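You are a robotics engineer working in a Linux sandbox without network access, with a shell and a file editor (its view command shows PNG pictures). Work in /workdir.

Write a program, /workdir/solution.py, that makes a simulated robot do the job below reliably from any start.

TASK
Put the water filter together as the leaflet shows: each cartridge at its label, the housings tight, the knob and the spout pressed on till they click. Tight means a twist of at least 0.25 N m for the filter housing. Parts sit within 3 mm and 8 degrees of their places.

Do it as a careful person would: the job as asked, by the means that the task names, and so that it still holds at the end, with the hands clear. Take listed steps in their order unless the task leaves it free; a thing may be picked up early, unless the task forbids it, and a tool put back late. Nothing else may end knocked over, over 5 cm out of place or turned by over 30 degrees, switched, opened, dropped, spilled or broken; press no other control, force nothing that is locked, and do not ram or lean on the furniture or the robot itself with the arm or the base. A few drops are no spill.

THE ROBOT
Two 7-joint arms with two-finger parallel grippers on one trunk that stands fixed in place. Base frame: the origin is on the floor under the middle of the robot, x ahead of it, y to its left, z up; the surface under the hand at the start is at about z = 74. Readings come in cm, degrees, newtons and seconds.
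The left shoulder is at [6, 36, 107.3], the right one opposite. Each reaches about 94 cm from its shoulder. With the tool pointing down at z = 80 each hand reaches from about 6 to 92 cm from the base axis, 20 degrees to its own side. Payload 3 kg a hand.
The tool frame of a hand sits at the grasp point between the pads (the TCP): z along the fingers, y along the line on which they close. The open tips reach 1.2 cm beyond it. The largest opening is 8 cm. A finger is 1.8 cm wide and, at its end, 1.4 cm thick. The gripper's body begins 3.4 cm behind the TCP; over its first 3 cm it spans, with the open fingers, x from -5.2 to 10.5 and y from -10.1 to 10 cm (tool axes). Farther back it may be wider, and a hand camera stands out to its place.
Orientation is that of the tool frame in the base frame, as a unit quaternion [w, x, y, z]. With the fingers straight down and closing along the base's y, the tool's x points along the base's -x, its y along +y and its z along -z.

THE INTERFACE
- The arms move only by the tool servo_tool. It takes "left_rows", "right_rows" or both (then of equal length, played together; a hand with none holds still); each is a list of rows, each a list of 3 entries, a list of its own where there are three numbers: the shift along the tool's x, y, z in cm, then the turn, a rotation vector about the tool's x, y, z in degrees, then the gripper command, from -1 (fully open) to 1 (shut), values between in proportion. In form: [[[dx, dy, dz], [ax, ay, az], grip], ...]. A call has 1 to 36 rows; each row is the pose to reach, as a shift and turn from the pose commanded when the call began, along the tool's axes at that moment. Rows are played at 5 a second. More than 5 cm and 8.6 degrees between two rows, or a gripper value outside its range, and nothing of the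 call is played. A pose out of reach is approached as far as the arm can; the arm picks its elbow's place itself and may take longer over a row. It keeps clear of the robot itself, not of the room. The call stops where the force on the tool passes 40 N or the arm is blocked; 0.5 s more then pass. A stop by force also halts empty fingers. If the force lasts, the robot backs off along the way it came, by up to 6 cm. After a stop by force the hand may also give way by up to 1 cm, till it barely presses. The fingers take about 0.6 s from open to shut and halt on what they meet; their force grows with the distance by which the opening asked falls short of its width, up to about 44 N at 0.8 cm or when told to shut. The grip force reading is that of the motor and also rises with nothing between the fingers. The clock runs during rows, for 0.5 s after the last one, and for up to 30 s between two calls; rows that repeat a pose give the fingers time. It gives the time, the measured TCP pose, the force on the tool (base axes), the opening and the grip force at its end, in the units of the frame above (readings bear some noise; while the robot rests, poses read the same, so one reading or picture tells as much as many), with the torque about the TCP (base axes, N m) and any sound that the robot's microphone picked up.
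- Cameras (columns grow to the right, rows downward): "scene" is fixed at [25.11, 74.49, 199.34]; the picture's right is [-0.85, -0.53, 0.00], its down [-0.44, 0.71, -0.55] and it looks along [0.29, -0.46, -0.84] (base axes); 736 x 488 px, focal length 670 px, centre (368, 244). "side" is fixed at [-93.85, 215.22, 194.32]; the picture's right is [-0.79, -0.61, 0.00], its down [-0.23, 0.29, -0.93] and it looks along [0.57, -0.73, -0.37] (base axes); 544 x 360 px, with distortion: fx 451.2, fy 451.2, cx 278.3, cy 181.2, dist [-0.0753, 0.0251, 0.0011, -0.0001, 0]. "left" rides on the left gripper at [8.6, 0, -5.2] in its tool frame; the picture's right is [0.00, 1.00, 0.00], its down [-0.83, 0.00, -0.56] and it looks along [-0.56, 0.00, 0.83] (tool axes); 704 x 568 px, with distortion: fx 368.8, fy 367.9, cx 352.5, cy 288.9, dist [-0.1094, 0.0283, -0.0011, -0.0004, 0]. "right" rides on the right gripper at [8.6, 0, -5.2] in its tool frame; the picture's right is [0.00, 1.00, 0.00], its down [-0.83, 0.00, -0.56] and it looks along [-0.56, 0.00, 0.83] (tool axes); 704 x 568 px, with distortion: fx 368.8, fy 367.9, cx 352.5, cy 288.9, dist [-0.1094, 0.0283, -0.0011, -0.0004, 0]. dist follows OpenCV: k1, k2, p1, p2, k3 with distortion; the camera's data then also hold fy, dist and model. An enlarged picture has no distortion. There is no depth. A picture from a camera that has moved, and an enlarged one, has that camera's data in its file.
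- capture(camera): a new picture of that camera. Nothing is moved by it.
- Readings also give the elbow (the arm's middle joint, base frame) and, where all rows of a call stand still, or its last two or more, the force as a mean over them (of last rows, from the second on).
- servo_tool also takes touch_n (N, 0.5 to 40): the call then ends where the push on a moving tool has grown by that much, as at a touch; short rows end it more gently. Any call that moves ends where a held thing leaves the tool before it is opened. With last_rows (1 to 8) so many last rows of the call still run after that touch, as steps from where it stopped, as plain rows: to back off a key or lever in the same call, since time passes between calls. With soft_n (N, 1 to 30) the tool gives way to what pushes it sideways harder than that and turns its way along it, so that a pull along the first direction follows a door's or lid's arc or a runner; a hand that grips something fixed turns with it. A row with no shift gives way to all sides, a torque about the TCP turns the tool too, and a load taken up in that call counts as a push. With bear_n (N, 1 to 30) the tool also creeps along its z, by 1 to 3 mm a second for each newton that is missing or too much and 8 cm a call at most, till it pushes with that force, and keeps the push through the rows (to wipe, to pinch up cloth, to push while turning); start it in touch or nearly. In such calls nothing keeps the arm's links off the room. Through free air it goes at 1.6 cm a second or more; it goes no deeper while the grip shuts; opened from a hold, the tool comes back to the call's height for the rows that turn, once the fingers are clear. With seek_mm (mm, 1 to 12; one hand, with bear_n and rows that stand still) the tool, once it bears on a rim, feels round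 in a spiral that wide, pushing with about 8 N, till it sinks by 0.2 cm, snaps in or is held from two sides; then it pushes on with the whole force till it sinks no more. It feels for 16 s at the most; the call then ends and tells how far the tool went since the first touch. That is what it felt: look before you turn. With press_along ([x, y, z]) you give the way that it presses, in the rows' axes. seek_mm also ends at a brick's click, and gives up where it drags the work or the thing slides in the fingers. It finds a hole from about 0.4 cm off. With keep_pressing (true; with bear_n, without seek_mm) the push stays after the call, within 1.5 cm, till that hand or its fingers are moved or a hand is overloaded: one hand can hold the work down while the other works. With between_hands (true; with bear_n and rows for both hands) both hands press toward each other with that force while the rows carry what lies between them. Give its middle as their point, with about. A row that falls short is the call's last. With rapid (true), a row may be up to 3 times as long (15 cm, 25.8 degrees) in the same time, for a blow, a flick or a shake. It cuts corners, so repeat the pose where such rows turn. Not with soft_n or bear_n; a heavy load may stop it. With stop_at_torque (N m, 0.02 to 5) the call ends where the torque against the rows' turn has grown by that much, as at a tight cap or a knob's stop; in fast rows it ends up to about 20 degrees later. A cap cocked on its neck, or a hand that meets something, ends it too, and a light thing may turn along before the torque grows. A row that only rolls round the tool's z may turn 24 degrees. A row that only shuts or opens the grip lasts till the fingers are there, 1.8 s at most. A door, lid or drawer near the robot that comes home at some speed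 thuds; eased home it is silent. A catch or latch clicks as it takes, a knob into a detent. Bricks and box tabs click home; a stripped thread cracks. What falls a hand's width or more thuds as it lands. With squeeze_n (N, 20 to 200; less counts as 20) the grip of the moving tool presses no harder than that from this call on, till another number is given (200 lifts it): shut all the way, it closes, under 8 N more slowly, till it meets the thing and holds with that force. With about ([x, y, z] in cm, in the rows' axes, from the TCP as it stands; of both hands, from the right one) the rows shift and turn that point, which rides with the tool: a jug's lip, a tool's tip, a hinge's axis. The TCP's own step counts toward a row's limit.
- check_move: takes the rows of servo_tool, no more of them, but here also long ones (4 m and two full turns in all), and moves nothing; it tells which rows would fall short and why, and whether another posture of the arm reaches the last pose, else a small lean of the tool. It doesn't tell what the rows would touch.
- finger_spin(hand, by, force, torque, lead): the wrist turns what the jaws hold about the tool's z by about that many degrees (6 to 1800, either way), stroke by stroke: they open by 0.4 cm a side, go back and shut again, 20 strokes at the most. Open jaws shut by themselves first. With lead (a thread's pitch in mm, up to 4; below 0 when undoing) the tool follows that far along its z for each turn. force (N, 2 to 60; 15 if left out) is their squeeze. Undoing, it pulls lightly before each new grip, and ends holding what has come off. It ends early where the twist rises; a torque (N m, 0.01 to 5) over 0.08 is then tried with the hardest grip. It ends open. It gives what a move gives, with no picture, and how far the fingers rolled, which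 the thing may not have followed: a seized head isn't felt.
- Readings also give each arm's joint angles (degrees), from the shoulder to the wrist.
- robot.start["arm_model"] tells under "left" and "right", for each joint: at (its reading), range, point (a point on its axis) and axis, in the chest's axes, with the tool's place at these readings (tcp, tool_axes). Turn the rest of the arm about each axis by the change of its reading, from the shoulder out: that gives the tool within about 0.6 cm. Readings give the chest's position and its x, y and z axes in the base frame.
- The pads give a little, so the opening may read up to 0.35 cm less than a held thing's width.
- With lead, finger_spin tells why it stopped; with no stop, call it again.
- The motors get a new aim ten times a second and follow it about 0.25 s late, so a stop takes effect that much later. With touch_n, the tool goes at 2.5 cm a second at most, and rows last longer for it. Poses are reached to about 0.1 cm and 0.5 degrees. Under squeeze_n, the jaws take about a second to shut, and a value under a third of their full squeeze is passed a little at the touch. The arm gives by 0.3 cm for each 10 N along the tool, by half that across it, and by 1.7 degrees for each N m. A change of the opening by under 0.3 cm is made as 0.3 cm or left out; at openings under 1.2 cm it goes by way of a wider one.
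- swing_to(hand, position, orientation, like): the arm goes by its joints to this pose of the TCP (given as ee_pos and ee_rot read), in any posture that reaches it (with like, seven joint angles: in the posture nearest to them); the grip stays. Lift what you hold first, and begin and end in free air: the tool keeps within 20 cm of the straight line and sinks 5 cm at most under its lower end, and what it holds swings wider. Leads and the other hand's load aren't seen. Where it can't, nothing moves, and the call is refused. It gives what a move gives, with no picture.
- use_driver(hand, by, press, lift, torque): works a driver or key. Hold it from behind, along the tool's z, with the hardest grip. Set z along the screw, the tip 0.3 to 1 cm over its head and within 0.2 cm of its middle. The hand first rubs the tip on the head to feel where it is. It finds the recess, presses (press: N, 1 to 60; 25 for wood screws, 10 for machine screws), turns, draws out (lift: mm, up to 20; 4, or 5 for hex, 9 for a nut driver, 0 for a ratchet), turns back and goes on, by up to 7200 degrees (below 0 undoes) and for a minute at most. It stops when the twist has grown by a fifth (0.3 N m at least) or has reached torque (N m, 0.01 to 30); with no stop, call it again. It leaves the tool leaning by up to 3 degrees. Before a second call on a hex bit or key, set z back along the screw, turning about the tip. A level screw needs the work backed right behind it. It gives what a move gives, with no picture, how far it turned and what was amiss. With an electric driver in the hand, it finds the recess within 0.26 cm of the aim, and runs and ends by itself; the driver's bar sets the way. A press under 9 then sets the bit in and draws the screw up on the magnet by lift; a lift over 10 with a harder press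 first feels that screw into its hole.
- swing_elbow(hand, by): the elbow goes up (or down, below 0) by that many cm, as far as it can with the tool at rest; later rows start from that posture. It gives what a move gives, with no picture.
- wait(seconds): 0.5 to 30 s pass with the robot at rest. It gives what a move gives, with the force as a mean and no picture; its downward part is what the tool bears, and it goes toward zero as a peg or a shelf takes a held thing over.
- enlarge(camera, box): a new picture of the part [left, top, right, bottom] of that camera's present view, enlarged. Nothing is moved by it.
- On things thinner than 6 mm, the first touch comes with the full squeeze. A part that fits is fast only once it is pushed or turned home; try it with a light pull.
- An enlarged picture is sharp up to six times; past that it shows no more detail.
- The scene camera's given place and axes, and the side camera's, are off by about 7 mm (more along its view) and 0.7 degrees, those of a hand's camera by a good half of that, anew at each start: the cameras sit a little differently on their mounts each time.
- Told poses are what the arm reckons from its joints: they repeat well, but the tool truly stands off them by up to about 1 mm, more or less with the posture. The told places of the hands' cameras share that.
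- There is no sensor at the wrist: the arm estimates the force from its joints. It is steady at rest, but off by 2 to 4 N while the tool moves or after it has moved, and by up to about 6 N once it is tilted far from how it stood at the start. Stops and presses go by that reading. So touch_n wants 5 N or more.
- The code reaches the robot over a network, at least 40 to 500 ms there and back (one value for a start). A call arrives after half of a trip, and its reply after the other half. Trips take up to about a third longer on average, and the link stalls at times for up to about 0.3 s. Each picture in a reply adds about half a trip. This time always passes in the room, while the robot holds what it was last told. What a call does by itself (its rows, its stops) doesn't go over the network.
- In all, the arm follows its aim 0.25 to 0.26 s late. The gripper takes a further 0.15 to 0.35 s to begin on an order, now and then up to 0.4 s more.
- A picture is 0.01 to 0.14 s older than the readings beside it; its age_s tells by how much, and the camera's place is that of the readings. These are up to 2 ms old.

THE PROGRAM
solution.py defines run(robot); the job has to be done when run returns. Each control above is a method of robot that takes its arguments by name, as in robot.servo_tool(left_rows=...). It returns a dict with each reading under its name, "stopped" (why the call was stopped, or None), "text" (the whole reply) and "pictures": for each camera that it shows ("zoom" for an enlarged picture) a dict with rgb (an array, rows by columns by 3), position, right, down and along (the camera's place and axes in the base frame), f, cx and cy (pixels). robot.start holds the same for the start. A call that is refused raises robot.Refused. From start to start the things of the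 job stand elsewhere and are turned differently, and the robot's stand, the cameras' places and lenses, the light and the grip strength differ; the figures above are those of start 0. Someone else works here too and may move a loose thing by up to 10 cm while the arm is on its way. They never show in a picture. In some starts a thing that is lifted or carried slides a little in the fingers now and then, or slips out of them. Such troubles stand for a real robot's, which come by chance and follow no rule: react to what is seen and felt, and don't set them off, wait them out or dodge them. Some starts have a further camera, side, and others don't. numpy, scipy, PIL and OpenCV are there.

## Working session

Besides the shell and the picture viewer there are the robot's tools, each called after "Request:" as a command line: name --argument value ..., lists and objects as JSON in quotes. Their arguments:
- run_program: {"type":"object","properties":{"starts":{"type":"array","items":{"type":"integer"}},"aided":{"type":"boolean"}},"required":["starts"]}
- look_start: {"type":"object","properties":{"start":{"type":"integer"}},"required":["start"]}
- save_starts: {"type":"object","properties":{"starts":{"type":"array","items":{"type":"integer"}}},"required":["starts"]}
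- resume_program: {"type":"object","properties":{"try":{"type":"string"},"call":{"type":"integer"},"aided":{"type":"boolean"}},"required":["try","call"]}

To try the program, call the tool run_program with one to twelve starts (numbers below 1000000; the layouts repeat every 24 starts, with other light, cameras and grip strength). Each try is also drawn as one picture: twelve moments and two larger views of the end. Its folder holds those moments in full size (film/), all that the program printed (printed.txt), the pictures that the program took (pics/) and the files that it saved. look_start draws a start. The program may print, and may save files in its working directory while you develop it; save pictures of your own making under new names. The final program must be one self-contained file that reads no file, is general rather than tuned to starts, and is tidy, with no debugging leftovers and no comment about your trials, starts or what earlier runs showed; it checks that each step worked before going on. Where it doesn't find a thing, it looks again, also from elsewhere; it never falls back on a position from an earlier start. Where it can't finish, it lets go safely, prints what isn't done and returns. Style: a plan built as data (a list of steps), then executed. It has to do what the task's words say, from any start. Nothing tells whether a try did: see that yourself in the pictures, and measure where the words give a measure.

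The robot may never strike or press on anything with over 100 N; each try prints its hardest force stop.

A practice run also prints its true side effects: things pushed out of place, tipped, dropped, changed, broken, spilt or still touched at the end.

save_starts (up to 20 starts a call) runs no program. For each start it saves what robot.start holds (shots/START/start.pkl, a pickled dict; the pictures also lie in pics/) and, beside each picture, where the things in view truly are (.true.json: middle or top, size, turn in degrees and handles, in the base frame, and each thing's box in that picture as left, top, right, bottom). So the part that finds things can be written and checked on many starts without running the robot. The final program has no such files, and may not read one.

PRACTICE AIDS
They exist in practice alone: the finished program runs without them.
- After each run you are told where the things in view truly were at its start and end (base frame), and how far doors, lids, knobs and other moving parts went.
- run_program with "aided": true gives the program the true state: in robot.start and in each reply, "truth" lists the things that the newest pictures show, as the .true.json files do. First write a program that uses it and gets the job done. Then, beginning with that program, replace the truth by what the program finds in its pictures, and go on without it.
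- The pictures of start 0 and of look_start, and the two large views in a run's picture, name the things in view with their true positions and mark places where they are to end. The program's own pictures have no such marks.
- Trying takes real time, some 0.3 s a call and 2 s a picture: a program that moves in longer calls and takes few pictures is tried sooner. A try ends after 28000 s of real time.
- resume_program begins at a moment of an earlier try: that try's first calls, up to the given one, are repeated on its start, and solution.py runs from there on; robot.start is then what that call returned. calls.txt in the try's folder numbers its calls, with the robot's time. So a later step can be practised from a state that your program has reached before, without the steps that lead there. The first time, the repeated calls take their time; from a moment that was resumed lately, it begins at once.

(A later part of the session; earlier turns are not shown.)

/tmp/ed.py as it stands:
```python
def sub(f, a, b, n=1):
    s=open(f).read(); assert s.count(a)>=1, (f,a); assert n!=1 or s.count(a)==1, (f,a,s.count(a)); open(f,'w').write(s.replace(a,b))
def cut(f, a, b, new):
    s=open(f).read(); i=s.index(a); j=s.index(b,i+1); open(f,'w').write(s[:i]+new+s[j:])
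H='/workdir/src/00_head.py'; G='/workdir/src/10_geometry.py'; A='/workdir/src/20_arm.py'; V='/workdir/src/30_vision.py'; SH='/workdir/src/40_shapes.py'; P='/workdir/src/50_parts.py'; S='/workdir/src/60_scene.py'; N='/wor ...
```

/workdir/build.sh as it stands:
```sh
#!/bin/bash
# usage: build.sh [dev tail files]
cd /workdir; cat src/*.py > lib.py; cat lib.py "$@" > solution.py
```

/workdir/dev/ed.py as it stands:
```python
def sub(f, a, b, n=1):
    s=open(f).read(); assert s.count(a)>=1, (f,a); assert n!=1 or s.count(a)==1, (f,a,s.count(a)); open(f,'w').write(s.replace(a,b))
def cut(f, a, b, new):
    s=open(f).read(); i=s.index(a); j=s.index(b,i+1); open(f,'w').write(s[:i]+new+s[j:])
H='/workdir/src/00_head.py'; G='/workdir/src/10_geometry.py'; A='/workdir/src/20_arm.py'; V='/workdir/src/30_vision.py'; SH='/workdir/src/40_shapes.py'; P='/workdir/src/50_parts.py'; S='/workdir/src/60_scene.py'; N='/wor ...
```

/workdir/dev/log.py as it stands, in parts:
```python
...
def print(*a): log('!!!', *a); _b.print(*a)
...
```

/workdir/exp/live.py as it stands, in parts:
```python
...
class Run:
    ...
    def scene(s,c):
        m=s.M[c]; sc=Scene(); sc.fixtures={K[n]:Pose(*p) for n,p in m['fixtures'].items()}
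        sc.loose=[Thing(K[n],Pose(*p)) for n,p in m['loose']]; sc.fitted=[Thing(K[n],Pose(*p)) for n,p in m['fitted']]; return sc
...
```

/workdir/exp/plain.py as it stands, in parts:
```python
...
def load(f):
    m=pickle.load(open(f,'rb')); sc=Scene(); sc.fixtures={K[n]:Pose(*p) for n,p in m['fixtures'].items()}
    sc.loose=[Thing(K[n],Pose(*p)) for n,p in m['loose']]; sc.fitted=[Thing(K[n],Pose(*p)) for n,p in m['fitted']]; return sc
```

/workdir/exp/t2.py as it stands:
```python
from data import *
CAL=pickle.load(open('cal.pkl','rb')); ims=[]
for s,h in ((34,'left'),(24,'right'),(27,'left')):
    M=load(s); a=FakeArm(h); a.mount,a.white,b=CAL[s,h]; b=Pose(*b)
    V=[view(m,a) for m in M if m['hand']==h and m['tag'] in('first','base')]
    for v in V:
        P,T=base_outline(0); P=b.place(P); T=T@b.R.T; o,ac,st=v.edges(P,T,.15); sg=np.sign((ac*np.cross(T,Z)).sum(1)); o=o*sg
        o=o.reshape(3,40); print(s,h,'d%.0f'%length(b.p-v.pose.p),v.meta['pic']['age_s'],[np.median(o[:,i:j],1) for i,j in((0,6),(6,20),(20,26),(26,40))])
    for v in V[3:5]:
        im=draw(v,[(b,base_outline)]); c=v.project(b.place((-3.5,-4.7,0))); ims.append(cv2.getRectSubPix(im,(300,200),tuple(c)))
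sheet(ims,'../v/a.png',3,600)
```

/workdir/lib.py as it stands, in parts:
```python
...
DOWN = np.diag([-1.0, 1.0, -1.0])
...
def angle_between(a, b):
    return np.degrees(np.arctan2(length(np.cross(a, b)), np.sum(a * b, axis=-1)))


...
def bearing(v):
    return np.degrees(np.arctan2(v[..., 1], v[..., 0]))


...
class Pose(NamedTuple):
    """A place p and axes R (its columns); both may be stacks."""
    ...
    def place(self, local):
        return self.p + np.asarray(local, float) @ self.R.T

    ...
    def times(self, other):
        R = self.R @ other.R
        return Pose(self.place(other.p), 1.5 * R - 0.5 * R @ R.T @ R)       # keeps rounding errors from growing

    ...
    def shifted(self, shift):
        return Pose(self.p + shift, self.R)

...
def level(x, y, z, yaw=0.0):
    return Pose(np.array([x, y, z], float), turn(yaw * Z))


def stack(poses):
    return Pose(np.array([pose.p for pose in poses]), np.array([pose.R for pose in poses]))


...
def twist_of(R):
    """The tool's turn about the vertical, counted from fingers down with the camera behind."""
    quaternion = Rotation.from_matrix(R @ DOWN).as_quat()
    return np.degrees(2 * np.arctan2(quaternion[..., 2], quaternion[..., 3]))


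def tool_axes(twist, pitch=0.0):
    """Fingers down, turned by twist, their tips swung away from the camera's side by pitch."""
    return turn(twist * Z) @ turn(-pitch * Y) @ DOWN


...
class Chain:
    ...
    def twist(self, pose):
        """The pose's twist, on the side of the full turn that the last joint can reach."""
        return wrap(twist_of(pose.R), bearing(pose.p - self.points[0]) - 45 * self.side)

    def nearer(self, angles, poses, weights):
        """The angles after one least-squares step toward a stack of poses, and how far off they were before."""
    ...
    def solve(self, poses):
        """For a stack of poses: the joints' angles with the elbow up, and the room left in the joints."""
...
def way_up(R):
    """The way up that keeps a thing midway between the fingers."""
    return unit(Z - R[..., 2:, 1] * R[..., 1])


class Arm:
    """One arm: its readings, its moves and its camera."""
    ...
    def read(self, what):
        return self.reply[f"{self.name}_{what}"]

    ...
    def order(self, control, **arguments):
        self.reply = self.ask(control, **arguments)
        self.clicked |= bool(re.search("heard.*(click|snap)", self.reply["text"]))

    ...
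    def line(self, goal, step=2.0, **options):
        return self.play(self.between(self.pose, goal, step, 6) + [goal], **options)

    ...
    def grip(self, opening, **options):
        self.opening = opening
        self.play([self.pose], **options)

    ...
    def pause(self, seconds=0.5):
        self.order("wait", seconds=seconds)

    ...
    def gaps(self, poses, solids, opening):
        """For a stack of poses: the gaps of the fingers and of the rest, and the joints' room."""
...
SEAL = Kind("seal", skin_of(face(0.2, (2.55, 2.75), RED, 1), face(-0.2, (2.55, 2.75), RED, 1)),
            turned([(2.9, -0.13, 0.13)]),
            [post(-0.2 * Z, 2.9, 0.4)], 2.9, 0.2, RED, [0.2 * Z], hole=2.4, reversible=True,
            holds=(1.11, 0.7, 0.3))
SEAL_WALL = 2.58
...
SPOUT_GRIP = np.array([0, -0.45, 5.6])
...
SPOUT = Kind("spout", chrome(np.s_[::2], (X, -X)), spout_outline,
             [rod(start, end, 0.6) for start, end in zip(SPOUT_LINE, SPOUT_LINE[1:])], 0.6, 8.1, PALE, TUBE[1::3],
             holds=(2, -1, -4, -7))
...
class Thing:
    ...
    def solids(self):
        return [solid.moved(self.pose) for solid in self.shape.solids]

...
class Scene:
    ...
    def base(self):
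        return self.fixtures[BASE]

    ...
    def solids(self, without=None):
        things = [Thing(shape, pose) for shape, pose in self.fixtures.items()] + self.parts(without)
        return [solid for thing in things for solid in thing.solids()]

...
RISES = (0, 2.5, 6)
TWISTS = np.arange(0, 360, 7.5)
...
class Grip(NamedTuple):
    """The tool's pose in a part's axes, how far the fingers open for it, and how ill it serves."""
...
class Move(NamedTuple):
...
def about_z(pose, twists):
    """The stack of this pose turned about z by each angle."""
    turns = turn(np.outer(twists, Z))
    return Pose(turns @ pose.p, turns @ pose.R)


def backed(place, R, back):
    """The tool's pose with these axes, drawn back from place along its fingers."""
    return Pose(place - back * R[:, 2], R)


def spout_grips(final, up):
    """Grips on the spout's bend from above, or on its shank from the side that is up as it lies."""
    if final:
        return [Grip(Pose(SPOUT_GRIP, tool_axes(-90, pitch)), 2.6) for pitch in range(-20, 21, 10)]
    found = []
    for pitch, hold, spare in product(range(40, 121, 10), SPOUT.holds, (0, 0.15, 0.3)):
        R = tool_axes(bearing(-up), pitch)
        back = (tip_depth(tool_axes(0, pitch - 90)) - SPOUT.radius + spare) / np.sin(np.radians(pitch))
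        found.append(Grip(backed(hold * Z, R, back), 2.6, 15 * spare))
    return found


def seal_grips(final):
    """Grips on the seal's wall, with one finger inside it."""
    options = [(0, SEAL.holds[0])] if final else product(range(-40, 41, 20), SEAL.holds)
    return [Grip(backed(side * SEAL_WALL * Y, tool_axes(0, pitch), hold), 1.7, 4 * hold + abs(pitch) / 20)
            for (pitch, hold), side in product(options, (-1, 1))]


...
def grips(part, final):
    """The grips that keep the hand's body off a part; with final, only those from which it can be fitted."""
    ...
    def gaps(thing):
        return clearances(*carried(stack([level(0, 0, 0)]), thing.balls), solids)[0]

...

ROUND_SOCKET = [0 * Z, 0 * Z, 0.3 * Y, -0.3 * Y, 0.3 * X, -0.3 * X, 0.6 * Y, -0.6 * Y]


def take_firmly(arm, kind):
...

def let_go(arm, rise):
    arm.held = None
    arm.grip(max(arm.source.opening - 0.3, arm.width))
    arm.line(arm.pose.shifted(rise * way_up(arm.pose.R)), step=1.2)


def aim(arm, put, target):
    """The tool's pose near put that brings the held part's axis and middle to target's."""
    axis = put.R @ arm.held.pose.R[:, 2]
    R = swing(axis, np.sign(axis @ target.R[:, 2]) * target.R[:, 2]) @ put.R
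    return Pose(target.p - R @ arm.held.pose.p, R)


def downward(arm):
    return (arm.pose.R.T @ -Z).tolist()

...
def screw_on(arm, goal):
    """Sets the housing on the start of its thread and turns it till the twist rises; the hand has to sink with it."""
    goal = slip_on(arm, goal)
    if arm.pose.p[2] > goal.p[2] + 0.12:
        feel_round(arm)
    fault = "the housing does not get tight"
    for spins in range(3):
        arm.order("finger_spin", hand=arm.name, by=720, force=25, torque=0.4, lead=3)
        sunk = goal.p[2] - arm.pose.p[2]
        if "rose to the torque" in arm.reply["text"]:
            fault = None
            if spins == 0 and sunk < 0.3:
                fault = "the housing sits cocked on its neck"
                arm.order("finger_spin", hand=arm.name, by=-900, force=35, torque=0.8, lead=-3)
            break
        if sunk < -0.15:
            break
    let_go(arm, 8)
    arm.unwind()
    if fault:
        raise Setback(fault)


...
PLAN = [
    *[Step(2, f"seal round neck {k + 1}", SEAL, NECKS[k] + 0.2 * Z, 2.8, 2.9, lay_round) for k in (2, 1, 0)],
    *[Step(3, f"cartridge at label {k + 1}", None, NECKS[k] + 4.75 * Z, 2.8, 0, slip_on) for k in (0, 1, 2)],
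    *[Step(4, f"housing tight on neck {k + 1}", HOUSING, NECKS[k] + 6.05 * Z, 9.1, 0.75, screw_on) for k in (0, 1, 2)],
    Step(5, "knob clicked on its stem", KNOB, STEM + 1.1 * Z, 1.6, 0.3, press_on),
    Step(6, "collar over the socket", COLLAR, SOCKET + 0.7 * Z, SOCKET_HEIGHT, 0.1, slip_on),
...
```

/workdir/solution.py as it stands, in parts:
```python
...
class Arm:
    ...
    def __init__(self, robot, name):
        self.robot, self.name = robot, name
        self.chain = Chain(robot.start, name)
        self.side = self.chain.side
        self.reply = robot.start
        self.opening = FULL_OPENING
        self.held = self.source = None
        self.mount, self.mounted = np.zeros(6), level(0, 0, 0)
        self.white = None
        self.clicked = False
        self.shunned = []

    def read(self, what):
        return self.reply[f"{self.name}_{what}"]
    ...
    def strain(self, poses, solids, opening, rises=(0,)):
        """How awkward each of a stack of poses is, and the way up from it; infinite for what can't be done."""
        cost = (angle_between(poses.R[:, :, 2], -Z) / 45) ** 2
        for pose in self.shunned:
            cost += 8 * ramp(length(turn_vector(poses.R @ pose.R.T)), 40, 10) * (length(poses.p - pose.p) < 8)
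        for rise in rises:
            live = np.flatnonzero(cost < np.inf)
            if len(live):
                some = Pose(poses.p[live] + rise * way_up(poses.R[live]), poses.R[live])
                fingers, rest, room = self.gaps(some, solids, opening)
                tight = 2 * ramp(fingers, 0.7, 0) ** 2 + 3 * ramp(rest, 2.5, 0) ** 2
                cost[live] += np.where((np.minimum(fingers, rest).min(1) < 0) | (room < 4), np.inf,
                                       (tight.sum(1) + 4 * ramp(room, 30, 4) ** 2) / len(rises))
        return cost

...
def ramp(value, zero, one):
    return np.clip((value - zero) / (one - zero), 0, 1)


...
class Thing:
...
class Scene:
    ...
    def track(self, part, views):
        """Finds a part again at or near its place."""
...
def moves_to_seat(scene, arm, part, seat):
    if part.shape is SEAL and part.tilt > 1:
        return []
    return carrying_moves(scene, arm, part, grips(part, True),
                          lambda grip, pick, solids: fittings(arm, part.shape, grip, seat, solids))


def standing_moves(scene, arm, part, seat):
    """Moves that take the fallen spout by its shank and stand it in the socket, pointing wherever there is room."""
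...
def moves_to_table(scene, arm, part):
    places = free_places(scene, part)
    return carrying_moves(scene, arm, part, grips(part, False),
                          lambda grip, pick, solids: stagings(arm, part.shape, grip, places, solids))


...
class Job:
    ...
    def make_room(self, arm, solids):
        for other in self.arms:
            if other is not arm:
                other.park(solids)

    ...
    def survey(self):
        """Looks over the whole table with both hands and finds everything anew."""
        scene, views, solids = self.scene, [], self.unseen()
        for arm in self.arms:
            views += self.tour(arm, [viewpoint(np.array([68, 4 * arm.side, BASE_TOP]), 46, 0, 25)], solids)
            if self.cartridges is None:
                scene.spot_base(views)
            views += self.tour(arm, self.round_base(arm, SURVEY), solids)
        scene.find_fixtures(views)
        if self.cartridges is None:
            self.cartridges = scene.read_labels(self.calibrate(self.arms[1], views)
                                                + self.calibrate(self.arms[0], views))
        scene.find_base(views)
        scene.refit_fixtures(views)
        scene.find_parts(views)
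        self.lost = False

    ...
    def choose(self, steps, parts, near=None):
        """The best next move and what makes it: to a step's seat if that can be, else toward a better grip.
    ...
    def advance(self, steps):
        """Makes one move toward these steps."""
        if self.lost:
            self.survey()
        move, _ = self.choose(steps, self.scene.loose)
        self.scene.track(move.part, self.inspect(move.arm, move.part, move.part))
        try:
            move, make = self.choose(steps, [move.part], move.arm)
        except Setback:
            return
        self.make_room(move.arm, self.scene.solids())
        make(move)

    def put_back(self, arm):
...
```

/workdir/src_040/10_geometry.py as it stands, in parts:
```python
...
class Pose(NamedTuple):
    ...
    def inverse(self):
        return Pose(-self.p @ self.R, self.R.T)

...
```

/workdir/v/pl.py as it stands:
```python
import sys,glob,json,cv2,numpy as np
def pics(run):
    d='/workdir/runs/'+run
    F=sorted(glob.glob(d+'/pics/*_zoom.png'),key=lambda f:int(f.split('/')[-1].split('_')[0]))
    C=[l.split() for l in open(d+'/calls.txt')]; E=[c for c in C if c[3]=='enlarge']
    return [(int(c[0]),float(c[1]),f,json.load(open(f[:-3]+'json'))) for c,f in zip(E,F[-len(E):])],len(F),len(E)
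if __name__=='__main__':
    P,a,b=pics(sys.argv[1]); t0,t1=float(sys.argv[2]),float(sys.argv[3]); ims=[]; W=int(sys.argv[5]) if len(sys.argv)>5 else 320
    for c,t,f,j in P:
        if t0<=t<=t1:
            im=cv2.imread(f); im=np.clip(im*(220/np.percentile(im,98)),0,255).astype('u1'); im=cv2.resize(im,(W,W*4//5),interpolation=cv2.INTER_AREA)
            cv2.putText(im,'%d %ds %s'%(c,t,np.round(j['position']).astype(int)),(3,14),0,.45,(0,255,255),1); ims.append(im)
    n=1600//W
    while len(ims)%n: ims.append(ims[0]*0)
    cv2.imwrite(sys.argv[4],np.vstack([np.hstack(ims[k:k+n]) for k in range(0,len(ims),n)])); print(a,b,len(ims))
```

```bash
cd /workdir && export OMP_NUM_THREADS=1 && time python v/t2.py 2>&1 | head -70
```

```text
spout final True 4 picks 0 []
spout final False 98 picks 0 []
pick 5.0 1.78 11 [-1.] fit [3.04]
pick 5.0 2.38 11 [-1.] fit [3.]
pick 5.0 2.82 11 [-1.] fit [3.03]
pick 5.0 3.13 11 [-1.] fit [3.11]
0 0 0
seal left 30 0 0 0
seal right 30 0 0 0
[ 0.71 -2.58  0.85] 40 best 322.5 -0.13 15 -0.13 [55.66 27.37 75.8 ]
[0.71 2.58 0.85] 40 best 30.0 -0.21 15 -0.21 [56.   32.44 75.76]
[ 0.45 -2.58  0.54] 40 best 337.5 -0.17 15 -0.17 [56.17 27.29 75.64]
[0.45 2.58 0.54] 40 best 15.0 -0.26 15 -0.26 [56.52 32.45 75.6 ]
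[ 0.19 -2.58  0.23] 40 best 345.0 -0.3 15 -0.3 [56.35 27.3  75.37]
[0.19 2.58 0.23] 40 best 7.5 -0.36 9 -0.36 [56.69 32.42 75.33]
[ 0.38 -2.58  1.04] 19 best 180.0 0.29 15 0.29 [56.22 32.44 76.04]
[0.38 2.58 1.04] 19 best 172.5 0.38 15 0.38 [55.88 27.35 76.08]
[ 0.24 -2.58  0.66] 19 best 180.0 -0.03 15 -0.03 [56.47 32.43 75.71]
[0.24 2.58 0.66] 19 best 180.0 0.1 15 0.1 [56.45 27.27 75.86]
[ 0.1  -2.58  0.28] 19 best 337.5 -0.34 15 -0.34 [55.95 27.41 75.3 ]
[0.1  2.58 0.28] 19 best 180.0 -0.2 15 -0.2 [56.7  27.26 75.54]
[-0.   -2.58  1.11] 0 best 0.0 0.15 15 0.15 [56.54 27.28 76.36]
[0.   2.58 1.11] 0 best 180.0 0.15 15 0.15 [56.54 27.28 76.36]
[-0.   -2.58  0.7 ] 0 best 7.5 -0.24 15 -0.24 [56.99 27.3  76.07]
[0.   2.58 0.7 ] 0 best 187.5 -0.24 15 -0.24 [56.99 27.3  76.07]
[-0.   -2.58  0.3 ] 0 best 337.5 -0.58 15 -0.58 [55.85 27.45 75.28]
[0.   2.58 0.3 ] 0 best 157.5 -0.58 15 -0.58 [55.85 27.45 75.28]
[-0.38 -2.58  1.04] 19 best 30.0 -0.02 15 -0.02 [57.48 27.44 76.59]
[-0.38  2.58  1.04] 19 best 135.0 -0.1 15 -0.1 [55.08 27.76 75.81]
[-0.24 -2.58  0.66] 19 best 210.0 -0.29 9 -0.29 [55.67 32.2  75.46]
[-0.24  2.58  0.66] 19 best 142.5 -0.22 9 -0.22 [55.37 27.65 75.5 ]
[-0.1  -2.58  0.28] 19 best 195.0 -0.34 15 -0.34 [56.28 32.36 75.26]
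[-0.1   2.58  0.28] 19 best 157.5 -0.34 15 -0.34 [55.95 27.41 75.3 ]
[-0.71 -2.58  0.85] 40 best 202.5 -0.27 15 -0.27 [56.33 32.51 75.87]
[-0.71  2.58  0.85] 40 best 157.5 -0.26 15 -0.26 [56.31 27.2  76.02]
[-0.45 -2.58  0.54] 40 best 195.0 -0.26 15 -0.26 [56.52 32.45 75.6 ]
[-0.45  2.58  0.54] 40 best 157.5 -0.17 15 -0.17 [56.17 27.29 75.64]
[-0.19 -2.58  0.23] 40 best 187.5 -0.36 9 -0.36 [56.69 32.42 75.33]
[-0.19  2.58  0.23] 40 best 165.0 -0.3 15 -0.3 [56.35 27.3  75.37]
0 Box None None [16.    6.5   1.75]
1 Cylinder [ 70.05 -12.65  78.3 ] 0.4 0.8
2 Cylinder [ 63.66 -12.39  78.6 ] 1.08 1.1
3 Cylinder [67.45 11.97 78.15] 2.33 0.65
4 Cylinder [67.45 11.97 78.9 ] 0.5 1.4
5 Cylinder [67.11  3.48 78.15] 2.33 0.65
6 Cylinder [67.11  3.48 78.9 ] 0.5 1.4
7 Cylinder [66.76 -5.01 78.15] 2.33 0.65
8 Cylinder [66.76 -5.01 78.9 ] 0.5 1.4
9 Box None None [ 45.5 104.5  25. ]
10 Box None None [ 24.6 104.5 125. ]
11 Box None None [ 79.5  24.6 125. ]
12 Box None None [21.   14.09  0.  ]
13 Box None None [21.   14.09  0.  ]
14 Box None None [21.   4.8  6.5]
15 Box None None [12.  10.   0.6]
real	0m5.886s
user	0m5.283s
sys	0m0.579s
```

```bash
cd /workdir && export OMP_NUM_THREADS=1 && cat > v/t3.py <<'EOF'
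import sys; sys.path.insert(0,'/workdir/exp')
from plain import *
np.set_printoptions(precision=2,suppress=True,linewidth=160)
arms=[Arm(Rb,h) for h in ('left','right')]
sc=load('v/s249.pkl'); p=sc.loose[0]; solids=sc.solids(p); seat=sc.base.times(level(*PLAN[-1].seat+PLAN[-1].rest*Z))
arm=arms[1]; ch=arm.chain
print(ch.low,ch.high, p.pose.p, bearing(p.pose.R[:,0]), p.tilt)
for g in grips(p,True):
    pose=stack([p.pose.times(g.pose)]); a,room=ch.solve(pose); print(pose.p,twist_of(pose.R),ch.twist(pose),bearing(pose.p-ch.points[0]),a,room, ch.nearer(a,pose,np.ones(7))[1])
print('--- 257')
sc=load('v/s257.pkl'); p=sc.loose[-1]; solids=sc.solids(p); arm=arms[0]
print(p.pose.p,p.tilt,p.pose.R)
for g in grips(p,False):
  for end in (p.pose,Pose(p.pose.p,p.pose.R@DOWN)):
    local=about_z(g.pose,TWISTS); poses=Pose(end.place(local.p),end.R@local.R)
    ok=(poses.R[:,2,2]<-0.45)&(abs(poses.R[:,2,1])<0.52)
    if not ok.any(): continue
    ms=[];rooms=[]
    for rise in RISES:
        some=Pose(poses.p+rise*way_up(poses.R),poses.R); f,r,room=arm.gaps(some,solids,g.opening); ms.append(np.minimum(f.min(1),r.min(1))); rooms.append(room)
    ms=np.array(ms); m=np.where(ok,ms.min(0),-9); k=m.argmax()
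    print(g.pose.p,int(angle_between(g.pose.R[:,2],-Z)),TWISTS[k],ms[:,k],np.array(rooms)[:,k],poses.R[k,2])
EOF
python v/t3.py; grep -n "SEAL = \|SPOUT = \|SPOUT_GRIP\|SEAL_WALL" src/*.py; grep -n "^Rb\|Rb" exp/live.py | head
```

```text
[-164.  -99. -164.    6. -164.  -33. -209.] [164.  99. 164. 174. 164. 179. 119.] [ 68.64 -53.75  83.3 ] -67.45228655632363 0.8798001448861327
[[ 68.15 -53.95  88.89]] [202.54] [202.54] [-16.11] [[ -20.27   27.02    3.52  112.13    9.84   32.92 -209.  ]] [-1.] [0.33]
[[ 68.15 -53.95  88.89]] [202.55] [202.55] [-16.11] [[ -17.55   29.36    1.46  105.65   -0.23   44.33 -209.  ]] [-1.] [0.17]
[[ 68.15 -53.95  88.89]] [202.55] [202.55] [-16.11] [[ -15.22   33.      0.44   97.76   -6.88   56.72 -209.  ]] [-1.] [0.07]
[[ 68.15 -53.95  88.89]] [202.55] [202.55] [-16.11] [[ -13.1    37.96   -0.06   88.54  -11.71   69.64 -209.  ]] [-1.] [0.02]
--- 257
[56.89 29.83 75.23] 17.8468094150468 [[ 0.95  0.   -0.31]
 [ 0.    1.    0.03]
 [ 0.31 -0.03  0.95]]
[ 0.71 -2.58  0.85] 40 322.5 [-0.13  1.91  5.  ] [43.33 45.48 48.78] [ 0.41  0.16 -0.9 ]
[0.71 2.58 0.85] 40 30.0 [-0.21  1.82  5.  ] [41.78 43.85 47.05] [ 0.42 -0.18 -0.89]
[ 0.45 -2.58  0.54] 40 337.5 [-0.17  1.58  4.99] [44.45 46.77 50.29] [ 0.39  0.09 -0.92]
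[0.45 2.58 0.54] 40 15.0 [-0.26  1.45  4.73] [43.42 45.7  49.18] [ 0.39 -0.11 -0.91]
[ 0.19 -2.58  0.23] 40 345.0 [-0.3   1.25  4.57] [44.46 46.82 50.37] [ 0.38  0.05 -0.92]
[0.19 2.58 0.23] 40 7.5 [-0.36  1.09  4.43] [43.75 46.09 49.62] [ 0.38 -0.07 -0.92]
[ 0.38 -2.58  1.04] 19 180.0 [0.29 2.   5.  ] [-1. -1. -1.] [ 0.61  0.03 -0.79]
[0.38 2.58 1.04] 19 172.5 [0.38 2.15 5.  ] [-1. -1. -1.] [ 0.61 -0.01 -0.79]
[ 0.24 -2.58  0.66] 19 180.0 [-0.03  1.59  4.94] [-1. -1. -1.] [ 0.61  0.03 -0.79]
[0.24 2.58 0.66] 19 180.0 [0.1  1.74 5.  ] [-1. -1. -1.] [ 0.61  0.03 -0.79]
[ 0.1  -2.58  0.28] 19 337.5 [-0.34  1.4   4.81] [14.43 17.04 21.04] [ 0.05  0.09 -0.99]
[0.1  2.58 0.28] 19 180.0 [-0.2   1.35  4.74] [-1. -1. -1.] [ 0.61  0.03 -0.79]
[-0.   -2.58  1.11] 0 0.0 [0.15 2.41 5.  ] [-15.93 -12.99  -8.21] [-0.31 -0.03 -0.95]
[0.   2.58 1.11] 0 180.0 [0.15 2.41 5.  ] [-15.93 -12.99  -8.21] [ 0.31  0.03 -0.95]
[-0.   -2.58  0.7 ] 0 7.5 [-0.24  2.01  5.  ] [-15.76 -12.93  -8.37] [-0.3  -0.07 -0.95]
[0.   2.58 0.7 ] 0 187.5 [-0.24  2.01  5.  ] [-15.76 -12.93  -8.37] [ 0.3   0.07 -0.95]
[-0.   -2.58  0.3 ] 0 337.5 [-0.58  1.61  4.95] [-17.96 -15.11 -10.67] [-0.29  0.09 -0.95]
[0.   2.58 0.3 ] 0 157.5 [-0.58  1.61  4.95] [-17.96 -15.11 -10.67] [ 0.29 -0.09 -0.95]
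[-0.38 -2.58  1.04] 19 30.0 [-0.02  2.15  5.  ] [-35.37  -1.    -1.  ] [-0.56 -0.18 -0.81]
[-0.38  2.58  1.04] 19 135.0 [-0.1   2.19  5.  ] [14.43 16.52 19.91] [-0.1  -0.2  -0.98]
[-0.24 -2.58  0.66] 19 210.0 [-0.29  1.68  4.39] [13.28 15.43 18.9 ] [-0.09  0.18 -0.98]
[-0.24  2.58  0.66] 19 142.5 [-0.22  1.78  5.  ] [14.33 16.62 20.25] [-0.08 -0.16 -0.98]
[-0.1  -2.58  0.28] 19 195.0 [-0.34  1.23  4.55] [13.67 16.21 20.14] [-0.06  0.11 -0.99]
[-0.1   2.58  0.28] 19 157.5 [-0.34  1.4   4.81] [14.43 17.04 21.04] [-0.05 -0.09 -0.99]
[-0.71 -2.58  0.85] 40 202.5 [-0.27  1.79  4.46] [31.84 32.54 33.51] [-0.4   0.14 -0.9 ]
[-0.71  2.58  0.85] 40 157.5 [-0.26  1.91  4.1 ] [28.97 28.63 28.17] [-0.39 -0.09 -0.92]
[-0.45 -2.58  0.54] 40 195.0 [-0.26  1.45  4.73] [31.02 31.52 32.21] [-0.39  0.11 -0.91]
[-0.45  2.58  0.54] 40 157.5 [-0.17  1.58  4.24] [29.04 28.7  28.23] [-0.39 -0.09 -0.92]
[-0.19 -2.58  0.23] 40 187.5 [-0.36  1.09  4.43] [30.07 30.38 30.8 ] [-0.38  0.07 -0.92]
[-0.19  2.58  0.23] 40 165.0 [-0.3   1.25  3.92] [30.12 29.96 29.76] [-0.38 -0.05 -0.92]
src/50_parts.py:79:SEAL = Kind("seal", skin_of(face(0.2, (2.55, 2.75), RED, 1), face(-0.2, (2.55, 2.75), RED, 1)),
src/50_parts.py:83:SEAL_WALL = 2.58
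src/50_parts.py:88:SPOUT_GRIP = np.array([0, -0.45, 5.6])
src/50_parts.py:113:SPOUT = Kind("spout", chrome(np.s_[::2], (X, -X)), spout_outline,
src/70_planning.py:43:        return [Grip(Pose(SPOUT_GRIP, tool_axes(-90, pitch)), 2.6) for pitch in range(-20, 21, 10)]
src/70_planning.py:55:    return [Grip(backed(side * SEAL_WALL * Y, tool_axes(0, pitch), hold), 1.7, 4 * hold + abs(pitch) / 20)
36:class Rb: start=pickle.load(open('/workdir/shots/4/start.pkl','rb'))
```

```bash
cd /workdir; sed -n 70,120p src/50_parts.py; ls runs/040 | head -30
```

```text
    zones = ((1.3, 1.65), colour, 1), ((0.75,), ground, 0.3), ((2.2,), ground, 0.7)
    return Kind("collar", skin_of(*[face(z, *zone) for z, zone in product((-0.7, 0.7), zones)]),
                turned([(1.78, -0.68, 0.68)], holes=list(product((1.11, 1.8), (-0.61, 0.61)))),
                [post(-0.7 * Z, 1.8, 1.4)], 1.8, 0.7, colour, [0.7 * Z], hole=1.15,
                reversible=True, holds=(0.9, 0.3), slant=30)


COLLAR, COLLAR_ON_BASE = collar(PALE, WOOD), collar(TINTED, WHITE)

SEAL = Kind("seal", skin_of(face(0.2, (2.55, 2.75), RED, 1), face(-0.2, (2.55, 2.75), RED, 1)),
            turned([(2.9, -0.13, 0.13)]),
            [post(-0.2 * Z, 2.9, 0.4)], 2.9, 0.2, RED, [0.2 * Z], hole=2.4, reversible=True,
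            holds=(1.11, 0.7, 0.3))
SEAL_WALL = 2.58

SPOUT_LINE = np.array([(0, 0, -8.1),
                       *[(0, -3.6 * (1 - np.cos(a)), 3.9 + 3.6 * np.sin(a)) for a in np.linspace(0, np.pi, 9)],
                       (0, -7.2, 2.4)])
SPOUT_GRIP = np.array([0, -0.45, 5.6])
TUBE, TUBE_RUNS = join([segment(start, end, int(2 * length(end - start)))
                        for start, end in zip(SPOUT_LINE, SPOUT_LINE[1:])])


def spout_outline(eye):
    across = unit(np.cross(eye - TUBE, TUBE_RUNS))
    return join([(TUBE + side * across, 0.7 * TUBE_RUNS) for side in (-0.6, 0.6)]
                + [rim(eye, SPOUT_LINE[0], 0.6, 1, 24)])


def foot_outline(eye):
    return join([flanks(eye, 0 * Z, 0.6, -8.1, -3, 10), rim(eye, SPOUT_LINE[0], 0.6, 1, 48)])


def chrome(some, ups):
    """The skin of some of the spout's tube. It mirrors the table, but for where it faces up."""
    patches = []
    for up in ups:
        points, aside = TUBE[some] + 0.3 * up, unit(np.cross(TUBE_RUNS[some], up))
        patches += [patch([points + off * aside, points - off * aside], up, colour, weight)
                    for off, colour, weight in ((0.25, PALE, 1), (1.2, WOOD, 0.5))]
    return skin_of(*patches)


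SPOUT = Kind("spout", chrome(np.s_[::2], (X, -X)), spout_outline,
             [rod(start, end, 0.6) for start, end in zip(SPOUT_LINE, SPOUT_LINE[1:])], 0.6, 8.1, PALE, TUBE[1::3],
             holds=(2, -1, -4, -7))
FOOT = skin_of(*[patch(lattice((-0.2, 0, 0.2), (0.6,), heights), Y, colour, 1)
                 for heights, colour in (((-7.7, -7.2, -6.5), PALE), ((-8.7, -9.3, -10), WOOD))])
ARCH = chrome(TUBE[:, 2] > 6.2, [Z])


ls: cannot access 'runs/040': No such file or directory
```

```bash
cd /workdir && grep -n "def see_held" -A48 src/*.py | cut -c1-150 | head -90; d=$(ls -d runs/040/*249* 2>/dev/null); echo $d
```

```text
src/60_scene.py:179:def see_held(arm, view):
src/60_scene.py-180-    """Corrects how the held part sits between the fingers; it may have slid there."""
src/60_scene.py-181-    kind = arm.held.shape
src/60_scene.py-182-    spread = {SEAL: (0.15, 0.03, 0.2, 3, 4, FIXED), SPOUT: IN_FINGERS}.get(kind, (0.4, 0.03, 0.4, FIXED, 5, FIXED))
src/60_scene.py-183-
src/60_scene.py-184-    def fitted(x, z, angle):
src/60_scene.py-185-        hub = arm.pose.nudged(np.array([x, 0, z, 0, angle, 0]))
src/60_scene.py-186-        return fit_outline(hub.times(arm.held.pose), kind.outline, [view], spread,
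src/60_scene.py-187-                           (0.6, 0.45, 0.3, 0.2, 0.12, 0.1), hub=hub)
src/60_scene.py-188-
src/60_scene.py-189-    pose, share = fitted(0, 0, 0)
src/60_scene.py-190-    if share < 0.7 and kind is not SPOUT:
src/60_scene.py-191-        slid = best_of(fitted(*slide) for slide in product((-1, 0, 1), (0, 0.8, 1.6, 2.4), (-8, 0, 8)))
src/60_scene.py-192-        if slid[1] > share + 0.25:
src/60_scene.py-193-            pose, share = slid
src/60_scene.py-194-    if share > 0.3:
src/60_scene.py-195-        arm.held.pose = arm.pose.inverse().times(pose)
src/60_scene.py-196-    elif kind is not SPOUT:
src/60_scene.py-197-        raise Setback(f"the {kind.name} is not seen in the fingers")
src/60_scene.py-198-
src/60_scene.py-199-
src/60_scene.py-200-def see_foot(arm, view):
src/60_scene.py-201-    """Corrects how the spout hangs in the fingers, by its foot as it shows against the table."""
src/60_scene.py-202-    def fitted(sideways, forward):
src/60_scene.py-203-        hub = arm.pose.nudged(np.array([0, 0, 0, sideways, forward, 0]))
src/60_scene.py-204-        pose, share = fit_outline(hub.times(arm.held.pose), foot_outline, [view], IN_FINGERS,
src/60_scene.py-205-                                  (0.25, 0.15, 0.1, 0.08), hub=hub)
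src/60_scene.py-206-        return pose, share + likeness(stack([pose]), FOOT, [view])[0][0]
src/60_scene.py-207-
src/60_scene.py-208-    pose, quality = best_of(fitted(*turns) for turns in product((-1.2, -0.6, 0, 0.6, 1.2), np.arange(-7, 7.1, 1)))
src/60_scene.py-209-    if quality > 1:
src/60_scene.py-210-        arm.held.pose = arm.pose.inverse().times(pose)
src/60_scene.py-211-
src/60_scene.py-212-
src/60_scene.py-213-def at_rest(kind, pose):
src/60_scene.py-214-    """The pose in which a part comes to rest on the table when it is let go of in this one."""
src/60_scene.py-215-    axis = pose.R[:, 2]
src/60_scene.py-216-    if abs(axis[2]) > 0.7:
src/60_scene.py-217-        return Pose(np.append(pose.p[:2], TABLE + kind.half), swing(axis, np.sign(axis[2]) * Z) @ pose.R)
src/60_scene.py-218-    return Pose(np.append(pose.p[:2], TABLE + kind.radius), swing(axis, unit(axis * (1, 1, 0))) @ pose.R)
```

```bash
cd /workdir && ls runs | tail -30; ls runs/040_249 2>/dev/null | head -20; tail -60 runs/040*249/calls.txt | cut -c1-170; grep -h "finger_spin" runs/040*/calls.txt | cut -c1-220 | head -12
```

```text
037_start21
037_start22
037_start23
038_start13
038_start18
038_start21
039_start120
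039_start121
039_start123
039_start124
039_start125
039_start127
039_start128
039_start130
039_start136
039_start138
039_start139
039_start141
040_start242
040_start246
040_start249
040_start251
040_start252
040_start253
040_start254
040_start255
040_start257
040_start260
040_start262
040_start263
1202 2043.8 s check_move
1203 2047.0 s servo_tool
1204 2047.1 s enlarge
1205 2047.3 s check_move
1206 2050.4 s servo_tool
1207 2050.5 s enlarge
1208 2050.7 s check_move
1209 2053.3 s servo_tool
1210 2053.4 s enlarge
1211 2053.6 s check_move
1212 2057.1 s servo_tool
1213 2057.2 s enlarge
1214 2057.4 s check_move
1215 2059.9 s servo_tool
1216 2060.0 s enlarge
1217 2060.2 s check_move
1218 2062.8 s servo_tool
1219 2062.9 s enlarge
1220 2073.0 s check_move
1221 2075.2 s servo_tool
1222 2075.4 s check_move
1223 2078.6 s servo_tool
1224 2078.7 s enlarge
1225 2079.0 s check_move
1226 2081.4 s servo_tool
1227 2081.5 s enlarge
1228 2081.7 s check_move
1229 2084.3 s servo_tool
1230 2084.4 s enlarge
1231 2084.7 s check_move
1232 2088.1 s servo_tool
1233 2088.2 s enlarge
1234 2088.5 s check_move
1235 2091.0 s servo_tool
1236 2091.1 s enlarge
1237 2091.4 s check_move
1238 2094.0 s servo_tool
1239 2094.1 s enlarge
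1240 2094.3 s check_move
1241 2097.2 s servo_tool
1242 2097.4 s check_move
1243 2100.6 s servo_tool
1244 2100.7 s enlarge
1245 2101.0 s check_move
1246 2104.0 s servo_tool
1247 2104.1 s enlarge
1248 2104.3 s check_move
1249 2107.0 s servo_tool
1250 2107.1 s enlarge
1251 2107.3 s check_move
1252 2110.8 s servo_tool
1253 2110.9 s enlarge
1254 2111.1 s check_move
1255 2113.5 s servo_tool
1256 2113.6 s enlarge
1257 2113.9 s check_move
1258 2116.5 s servo_tool
1259 2116.6 s enlarge
1260 2131.4 s check_move
1261 2133.7 s servo_tool
439 805.8 s finger_spin
440 831.5 s finger_spin
479 953.7 s finger_spin
480 979.6 s finger_spin
583 1230.3 s finger_spin
584 1255.9 s finger_spin
518 872.7 s finger_spin
519 898.3 s finger_spin
559 1015.6 s finger_spin
560 1041.5 s finger_spin
624 1211.0 s finger_spin
625 1238.3 s finger_spin
```

```bash
cd /workdir && export OMP_NUM_THREADS=1 && cp -r src v/src_040_copy && cat > v/e1.py <<'EOF'
exec(open('/workdir/dev/ed.py').read())
cut(N,'def spout_grips(final, up):','    found = []\n    for pitch, hold, spare','''def spout_grips(final, up):
    """Grips on the spout's bend from above, or on its shank from the side that is up as it lies.

    It is fitted with the camera at its back; where the wrist can't turn that far, it is first taken from its front.
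    """
    if final or up[2] > 0.9:
        return [Grip(Pose(SPOUT_GRIP, tool_axes(twist, pitch)), 2.6)
                for twist, pitch in product((-90,) if final else (-90, 90), range(-20, 21, 10))]
''')
cut(N,'def seal_grips(final):','    return [Grip(backed(side * SEAL_WALL','''def seal_grips(final):
    """Grips on the seal's wall, with one finger inside it; leaning fingers may hold it by their corners."""
    corners = [(pitch, SEAL.holds[0] + abs(pitch) / 100) for pitch in (-40, -30, -20, 20, 30, 40)]
    options = [(0, SEAL.holds[0])] if final else [*product(range(-40, 41, 20), SEAL.holds), *corners]
''')
cut(F,'def let_go(arm, rise):','def aim(','''def let_go(arm, rise):
    """Opens the fingers and draws them up; a part that could roll first comes to rest between them."""
    rolls = arm.held.shape is not SPOUT and abs(arm.pose.times(arm.held.pose).R[2, 2]) < 0.5
    arm.held, opening = None, max(arm.source.opening - 0.3, arm.width)
    if rolls:
        for between in (min(arm.width + 0.5, opening), opening):
            arm.grip(between)
            arm.pause(2)
        arm.line(arm.pose.shifted(2 * way_up(arm.pose.R)), step=0.3)
    else:
        arm.grip(opening)
    arm.line(arm.pose.shifted(rise * way_up(arm.pose.R)), step=1.2)


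''')
sub(F,'''    for spins in range(3):
        arm.order("finger_spin", hand=arm.name, by=720, force=25, torque=0.4, lead=3)
''','''    for spins, (angle, torque) in enumerate(SPINS):
        arm.order("finger_spin", hand=arm.name, by=angle, force=25, torque=torque, lead=3)
''')
sub(F,'''0.6 * Y, -0.6 * Y]
''','''0.6 * Y, -0.6 * Y]
SPINS = [(720, 0.4), (210, 0.4), (360, 0.34), (720, 0.34)]      # past the thread's end, the loose base may turn along
''')
EOF
python v/e1.py && ./build.sh && python v/t2.py 2>&1 | head -9; for r in 038_start13 038_start18 038_start21 037_start23 039_start120; do stat -c '%n %w %y' runs/$r runs/$r/printed.txt; done; cat runs/040_start253/printed.txt | head
```

```text
spout final True 4 picks 0 []
spout final False 8 picks 4 [(np.float64(0.0), 0), (np.float64(0.1), 9), (np.float64(0.2), 19), (np.float64(0.4), 10)]
pick 5.0 1.78 11 [-1.] fit [3.04]
pick 5.0 2.38 11 [-1.] fit [3.]
pick 5.0 2.82 11 [-1.] fit [3.03]
pick 5.0 3.13 11 [-1.] fit [3.11]
0 1 0
seal left 42 5 2 0
seal right 42 3 1 0
runs/038_start13 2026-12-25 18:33:57.456364467 +0000 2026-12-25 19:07:43.464273481 +0000
runs/038_start13/printed.txt 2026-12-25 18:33:57.978665650 +0000 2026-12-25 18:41:08.632345103 +0000
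runs/038_start18 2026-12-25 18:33:57.608364460 +0000 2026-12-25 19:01:18.108290787 +0000
runs/038_start18/printed.txt 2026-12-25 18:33:58.124364437 +0000 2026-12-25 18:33:58.124364437 +0000
runs/038_start21 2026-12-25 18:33:53.528364643 +0000 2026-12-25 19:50:45.276157535 +0000
runs/038_start21/printed.txt 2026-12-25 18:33:54.063719138 +0000 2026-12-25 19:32:08.048261289 +0000
runs/037_start23 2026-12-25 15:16:24.400896774 +0000 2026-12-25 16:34:46.036685629 +0000
runs/037_start23/printed.txt 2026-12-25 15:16:24.948082599 +0000 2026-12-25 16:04:35.064766958 +0000
runs/039_start120 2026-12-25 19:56:41.584141533 +0000 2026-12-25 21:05:06.727957176 +0000
runs/039_start120/printed.txt 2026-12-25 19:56:42.140141508 +0000 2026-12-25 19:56:42.140141508 +0000
housing tight on neck 1: the housing is not where it was
housing tight on neck 3: the housing is not where it was
housing tight on neck 3: no part for it can be taken
housing tight on neck 3: no part for it can be taken
housing tight on neck 3: no part for it can be taken
housing tight on neck 3: no part for it can be taken
housing tight on neck 3: no part for it can be taken
housing tight on neck 3: no part for it can be taken
housing tight on neck 3: no part for it can be taken
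housing tight on neck 3: no part for it can be taken
```

```bash
cd /workdir && export OMP_NUM_THREADS=1 && cat > v/e2.py <<'EOF'
exec(open('/workdir/dev/ed.py').read())
cut(N,'    if final or up[2] > 0.9:','    for pitch, hold, spare','''    twists = (-90,) if final else (-90, 90) if up[2] > 0.9 else ()
    found = [Grip(Pose(SPOUT_GRIP, tool_axes(twist, pitch)), 2.6)
             for twist, pitch in product(twists, range(-20, 21, 10))]
    if final:
        return found
''')
sub(A,'''        self.shunned = []
''','''        self.shunned = []
        self.leeway = 0.0       # how far a plan may let the fingers overlap things; they go there by touch
''')
sub(A,'''                tight = 2 * ramp(fingers, 0.7, 0) ** 2 + 3 * ramp(rest, 2.5, 0) ** 2
                cost[live] += np.where((np.minimum(fingers, rest).min(1) < 0) | (room < 4), np.inf,
''','''                tight = 2 * ramp(fingers, 0.7, 0) ** 2 + 60 * ramp(fingers, 0, -1) + 3 * ramp(rest, 2.5, 0) ** 2
                cost[live] += np.where((np.minimum(fingers + self.leeway, rest).min(1) < 0) | (room < 4), np.inf,
''')
sub(J,'''        move, _ = self.choose(steps, self.scene.loose)
        self.scene.track(''','''        try:
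            move, _ = self.choose(steps, self.scene.loose)
        except Setback:
            for arm in self.arms:
                arm.leeway = min(arm.leeway + 0.15, 0.45)
            raise
        self.scene.track(''')
sub(J,'''        self.make_room(move.arm, self.scene.solids())
        make(move)
''','''        for arm in self.arms:
            arm.leeway = 0.0
        self.make_room(move.arm, self.scene.solids())
        make(move)
''')
sub(J,'''        """Makes one move toward these steps."""''','''        """Makes one move toward these steps. While there is none, ever tighter places are allowed to the fingers."""''')
EOF
python v/e2.py && ./build.sh && python v/t2.py 2>&1 | head -9; grep -n "def ramp" -A4 src/10_geometry.py; python -m pyflakes solution.py 2>&1 | head; awk 'length>120' solution.py; diff v/solution_040.py solution.py
cat > v/t4.py <<'EOF'
import sys; sys.path.insert(0,'/workdir/exp')
from plain import *
import time
arms=[Arm(Rb,h) for h in ('left','right')]
sc=load('v/s257.pkl'); print([(p.shape.name,p.pose.p.round(1),round(p.tilt)) for p in sc.loose])
p=sc.loose[-1]
for arm in arms:
    for m in moves_to_table(sc,arm,p): print(arm.name,round(m.cost,1),m.pick.p.round(2),m.pick.R[2].round(2),p.pose.inverse().times(m.pick).p.round(2),m.put.p.round(1),m.put.R[2].round(2))
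sc=load('v/s249.pkl'); p=sc.loose[0]; seat=sc.base.times(level(*PLAN[-1].seat+PLAN[-1].rest*Z)); arm=arms[1]
for m in standing_moves(sc,arm,p,seat):
    tgt=m.put.times(m.pick.inverse()).times(p.pose)
    print('stand',round(m.cost,1),m.pick.p.round(1),twist_of(m.pick.R).round(),m.put.p.round(1),twist_of(m.put.R).round(),'yaw',bearing(tgt.R[:,0]).round(),bearing(seat.R[:,0]).round())
    q=Thing(SPOUT,tgt); sc.loose[0]=q; print([(round(k.cost,1),a.name) for a in arms for k in moves_to_seat(sc,a,q,seat)])
EOF
python v/t4.py
```

```text
spout final True 4 picks 0 []
spout final False 106 picks 4 [(np.float64(0.0), 0), (np.float64(0.1), 9), (np.float64(0.2), 19), (np.float64(0.4), 10)]
pick 5.0 1.78 11 [-1.] fit [3.04]
pick 5.0 2.38 11 [-1.] fit [3.]
pick 5.0 2.82 11 [-1.] fit [3.03]
pick 5.0 3.13 11 [-1.] fit [3.11]
0 1 0
seal left 42 5 2 0
seal right 42 3 1 0
python3.13: No module named pyflakes
312a313
>         self.leeway = 0.0       # how far a plan may let the fingers overlap things; they go there by touch
435,436c436,437
<                 tight = 2 * ramp(fingers, 0.7, 0) ** 2 + 3 * ramp(rest, 2.5, 0) ** 2
<                 cost[live] += np.where((np.minimum(fingers, rest).min(1) < 0) | (room < 4), np.inf,
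---
>                 tight = 2 * ramp(fingers, 0.7, 0) ** 2 + 60 * ramp(fingers, 0, -1) + 3 * ramp(rest, 2.5, 0) ** 2
>                 cost[live] += np.where((np.minimum(fingers + self.leeway, rest).min(1) < 0) | (room < 4), np.inf,
1446c1447,1453
<     """Grips on the spout's bend from above, or on its shank from the side that is up as it lies."""
---
>     """Grips on the spout's bend from above, or on its shank from the side that is up as it lies.
> 
>     It is fitted with the camera at its back; where the wrist can't turn that far, it is first taken from its front.
>     """
>     twists = (-90,) if final else (-90, 90) if up[2] > 0.9 else ()
>     found = [Grip(Pose(SPOUT_GRIP, tool_axes(twist, pitch)), 2.6)
>              for twist, pitch in product(twists, range(-20, 21, 10))]
1448,1449c1455
<         return [Grip(Pose(SPOUT_GRIP, tool_axes(-90, pitch)), 2.6) for pitch in range(-20, 21, 10)]
<     found = []
---
>         return found
1458,1459c1464,1466
<     """Grips on the seal's wall, with one finger inside it."""
<     options = [(0, SEAL.holds[0])] if final else product(range(-40, 41, 20), SEAL.holds)
---
>     """Grips on the seal's wall, with one finger inside it; leaning fingers may hold it by their corners."""
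>     corners = [(pitch, SEAL.holds[0] + abs(pitch) / 100) for pitch in (-40, -30, -20, 20, 30, 40)]
>     options = [(0, SEAL.holds[0])] if final else [*product(range(-40, 41, 20), SEAL.holds), *corners]
1691a1699
> SPINS = [(720, 0.4), (210, 0.4), (360, 0.34), (720, 0.34)]      # past the thread's end, the loose base may turn along
1739,1740c1747,1756
<     arm.held = None
<     arm.grip(max(arm.source.opening - 0.3, arm.width))
---
>     """Opens the fingers and draws them up; a part that could roll first comes to rest between them."""
>     rolls = arm.held.shape is not SPOUT and abs(arm.pose.times(arm.held.pose).R[2, 2]) < 0.5
>     arm.held, opening = None, max(arm.source.opening - 0.3, arm.width)
>     if rolls:
>         for between in (min(arm.width + 0.5, opening), opening):
>             arm.grip(between)
>             arm.pause(2)
>         arm.line(arm.pose.shifted(2 * way_up(arm.pose.R)), step=0.3)
>     else:
>         arm.grip(opening)
1812,1813c1828,1829
<     for spins in range(3):
<         arm.order("finger_spin", hand=arm.name, by=720, force=25, torque=0.4, lead=3)
---
>     for spins, (angle, torque) in enumerate(SPINS):
>         arm.order("finger_spin", hand=arm.name, by=angle, force=25, torque=torque, lead=3)
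2147c2163
<         """Makes one move toward these steps."""
---
>         """Makes one move toward these steps. While there is none, ever tighter places are allowed to the fingers."""
2150c2166,2171
<         move, _ = self.choose(steps, self.scene.loose)
---
>         try:
>             move, _ = self.choose(steps, self.scene.loose)
>         except Setback:
>             for arm in self.arms:
>                 arm.leeway = min(arm.leeway + 0.15, 0.45)
>             raise
2155a2177,2178
>         for arm in self.arms:
>             arm.leeway = 0.0
[('housing', array([ 76.3, -35.8,  78. ]), 90), ('housing', array([ 72.1, -44.8,  78. ]), 90), ('housing', array([ 74.4, -24.4,  78.1]), 90), ('sediment cartridge', array([79.8, 36.2, 78.8]), 0), ('carbon cartridge', array([75.1, 21.9, 80. ]), 0), ('mineral cartridge', array([65.7, 46.6, 78.8]), 0), ('knob', array([ 55.5, -26.1,  75.4]), 90), ('spout', array([ 66.4, -39.7,  83.3]), 1), ('collar', array([ 63.6, -45.8,  75.2]), 25), ('seal', array([56.9, 29.8, 75.2]), 18)]
left 8.7 [57.27 32.37 76.57] [ 0.04  0.01 -1.  ] [0.78 2.5  1.23] [48.4  2.6 75.6] [ 0.34  0.   -0.94]
left 8.8 [56.93 27.29 76.61] [ 0.04 -0.03 -1.  ] [ 0.45 -2.58  1.23] [48.2 -2.6 76. ] [ 0.17  0.   -0.98]
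right 15.0 [58.77 28.78 77.16] [-0.37 -0.3  -0.88] [ 2.38 -1.1   1.23] [50.   1.7 76. ] [-0.17  0.   -0.98]
stand 0.0 [ 68.1 -54.   88.9] 23.0 [ 62.2 -15.9  91.3] -24.0 yaw -114.0 -114.0
[(np.float64(6.0), 'left'), (np.float64(6.1), 'left'), (np.float64(4.7), 'right'), (np.float64(4.8), 'right'), (np.float64(4.8), 'right'), (np.float64(5.0), 'right')]
```

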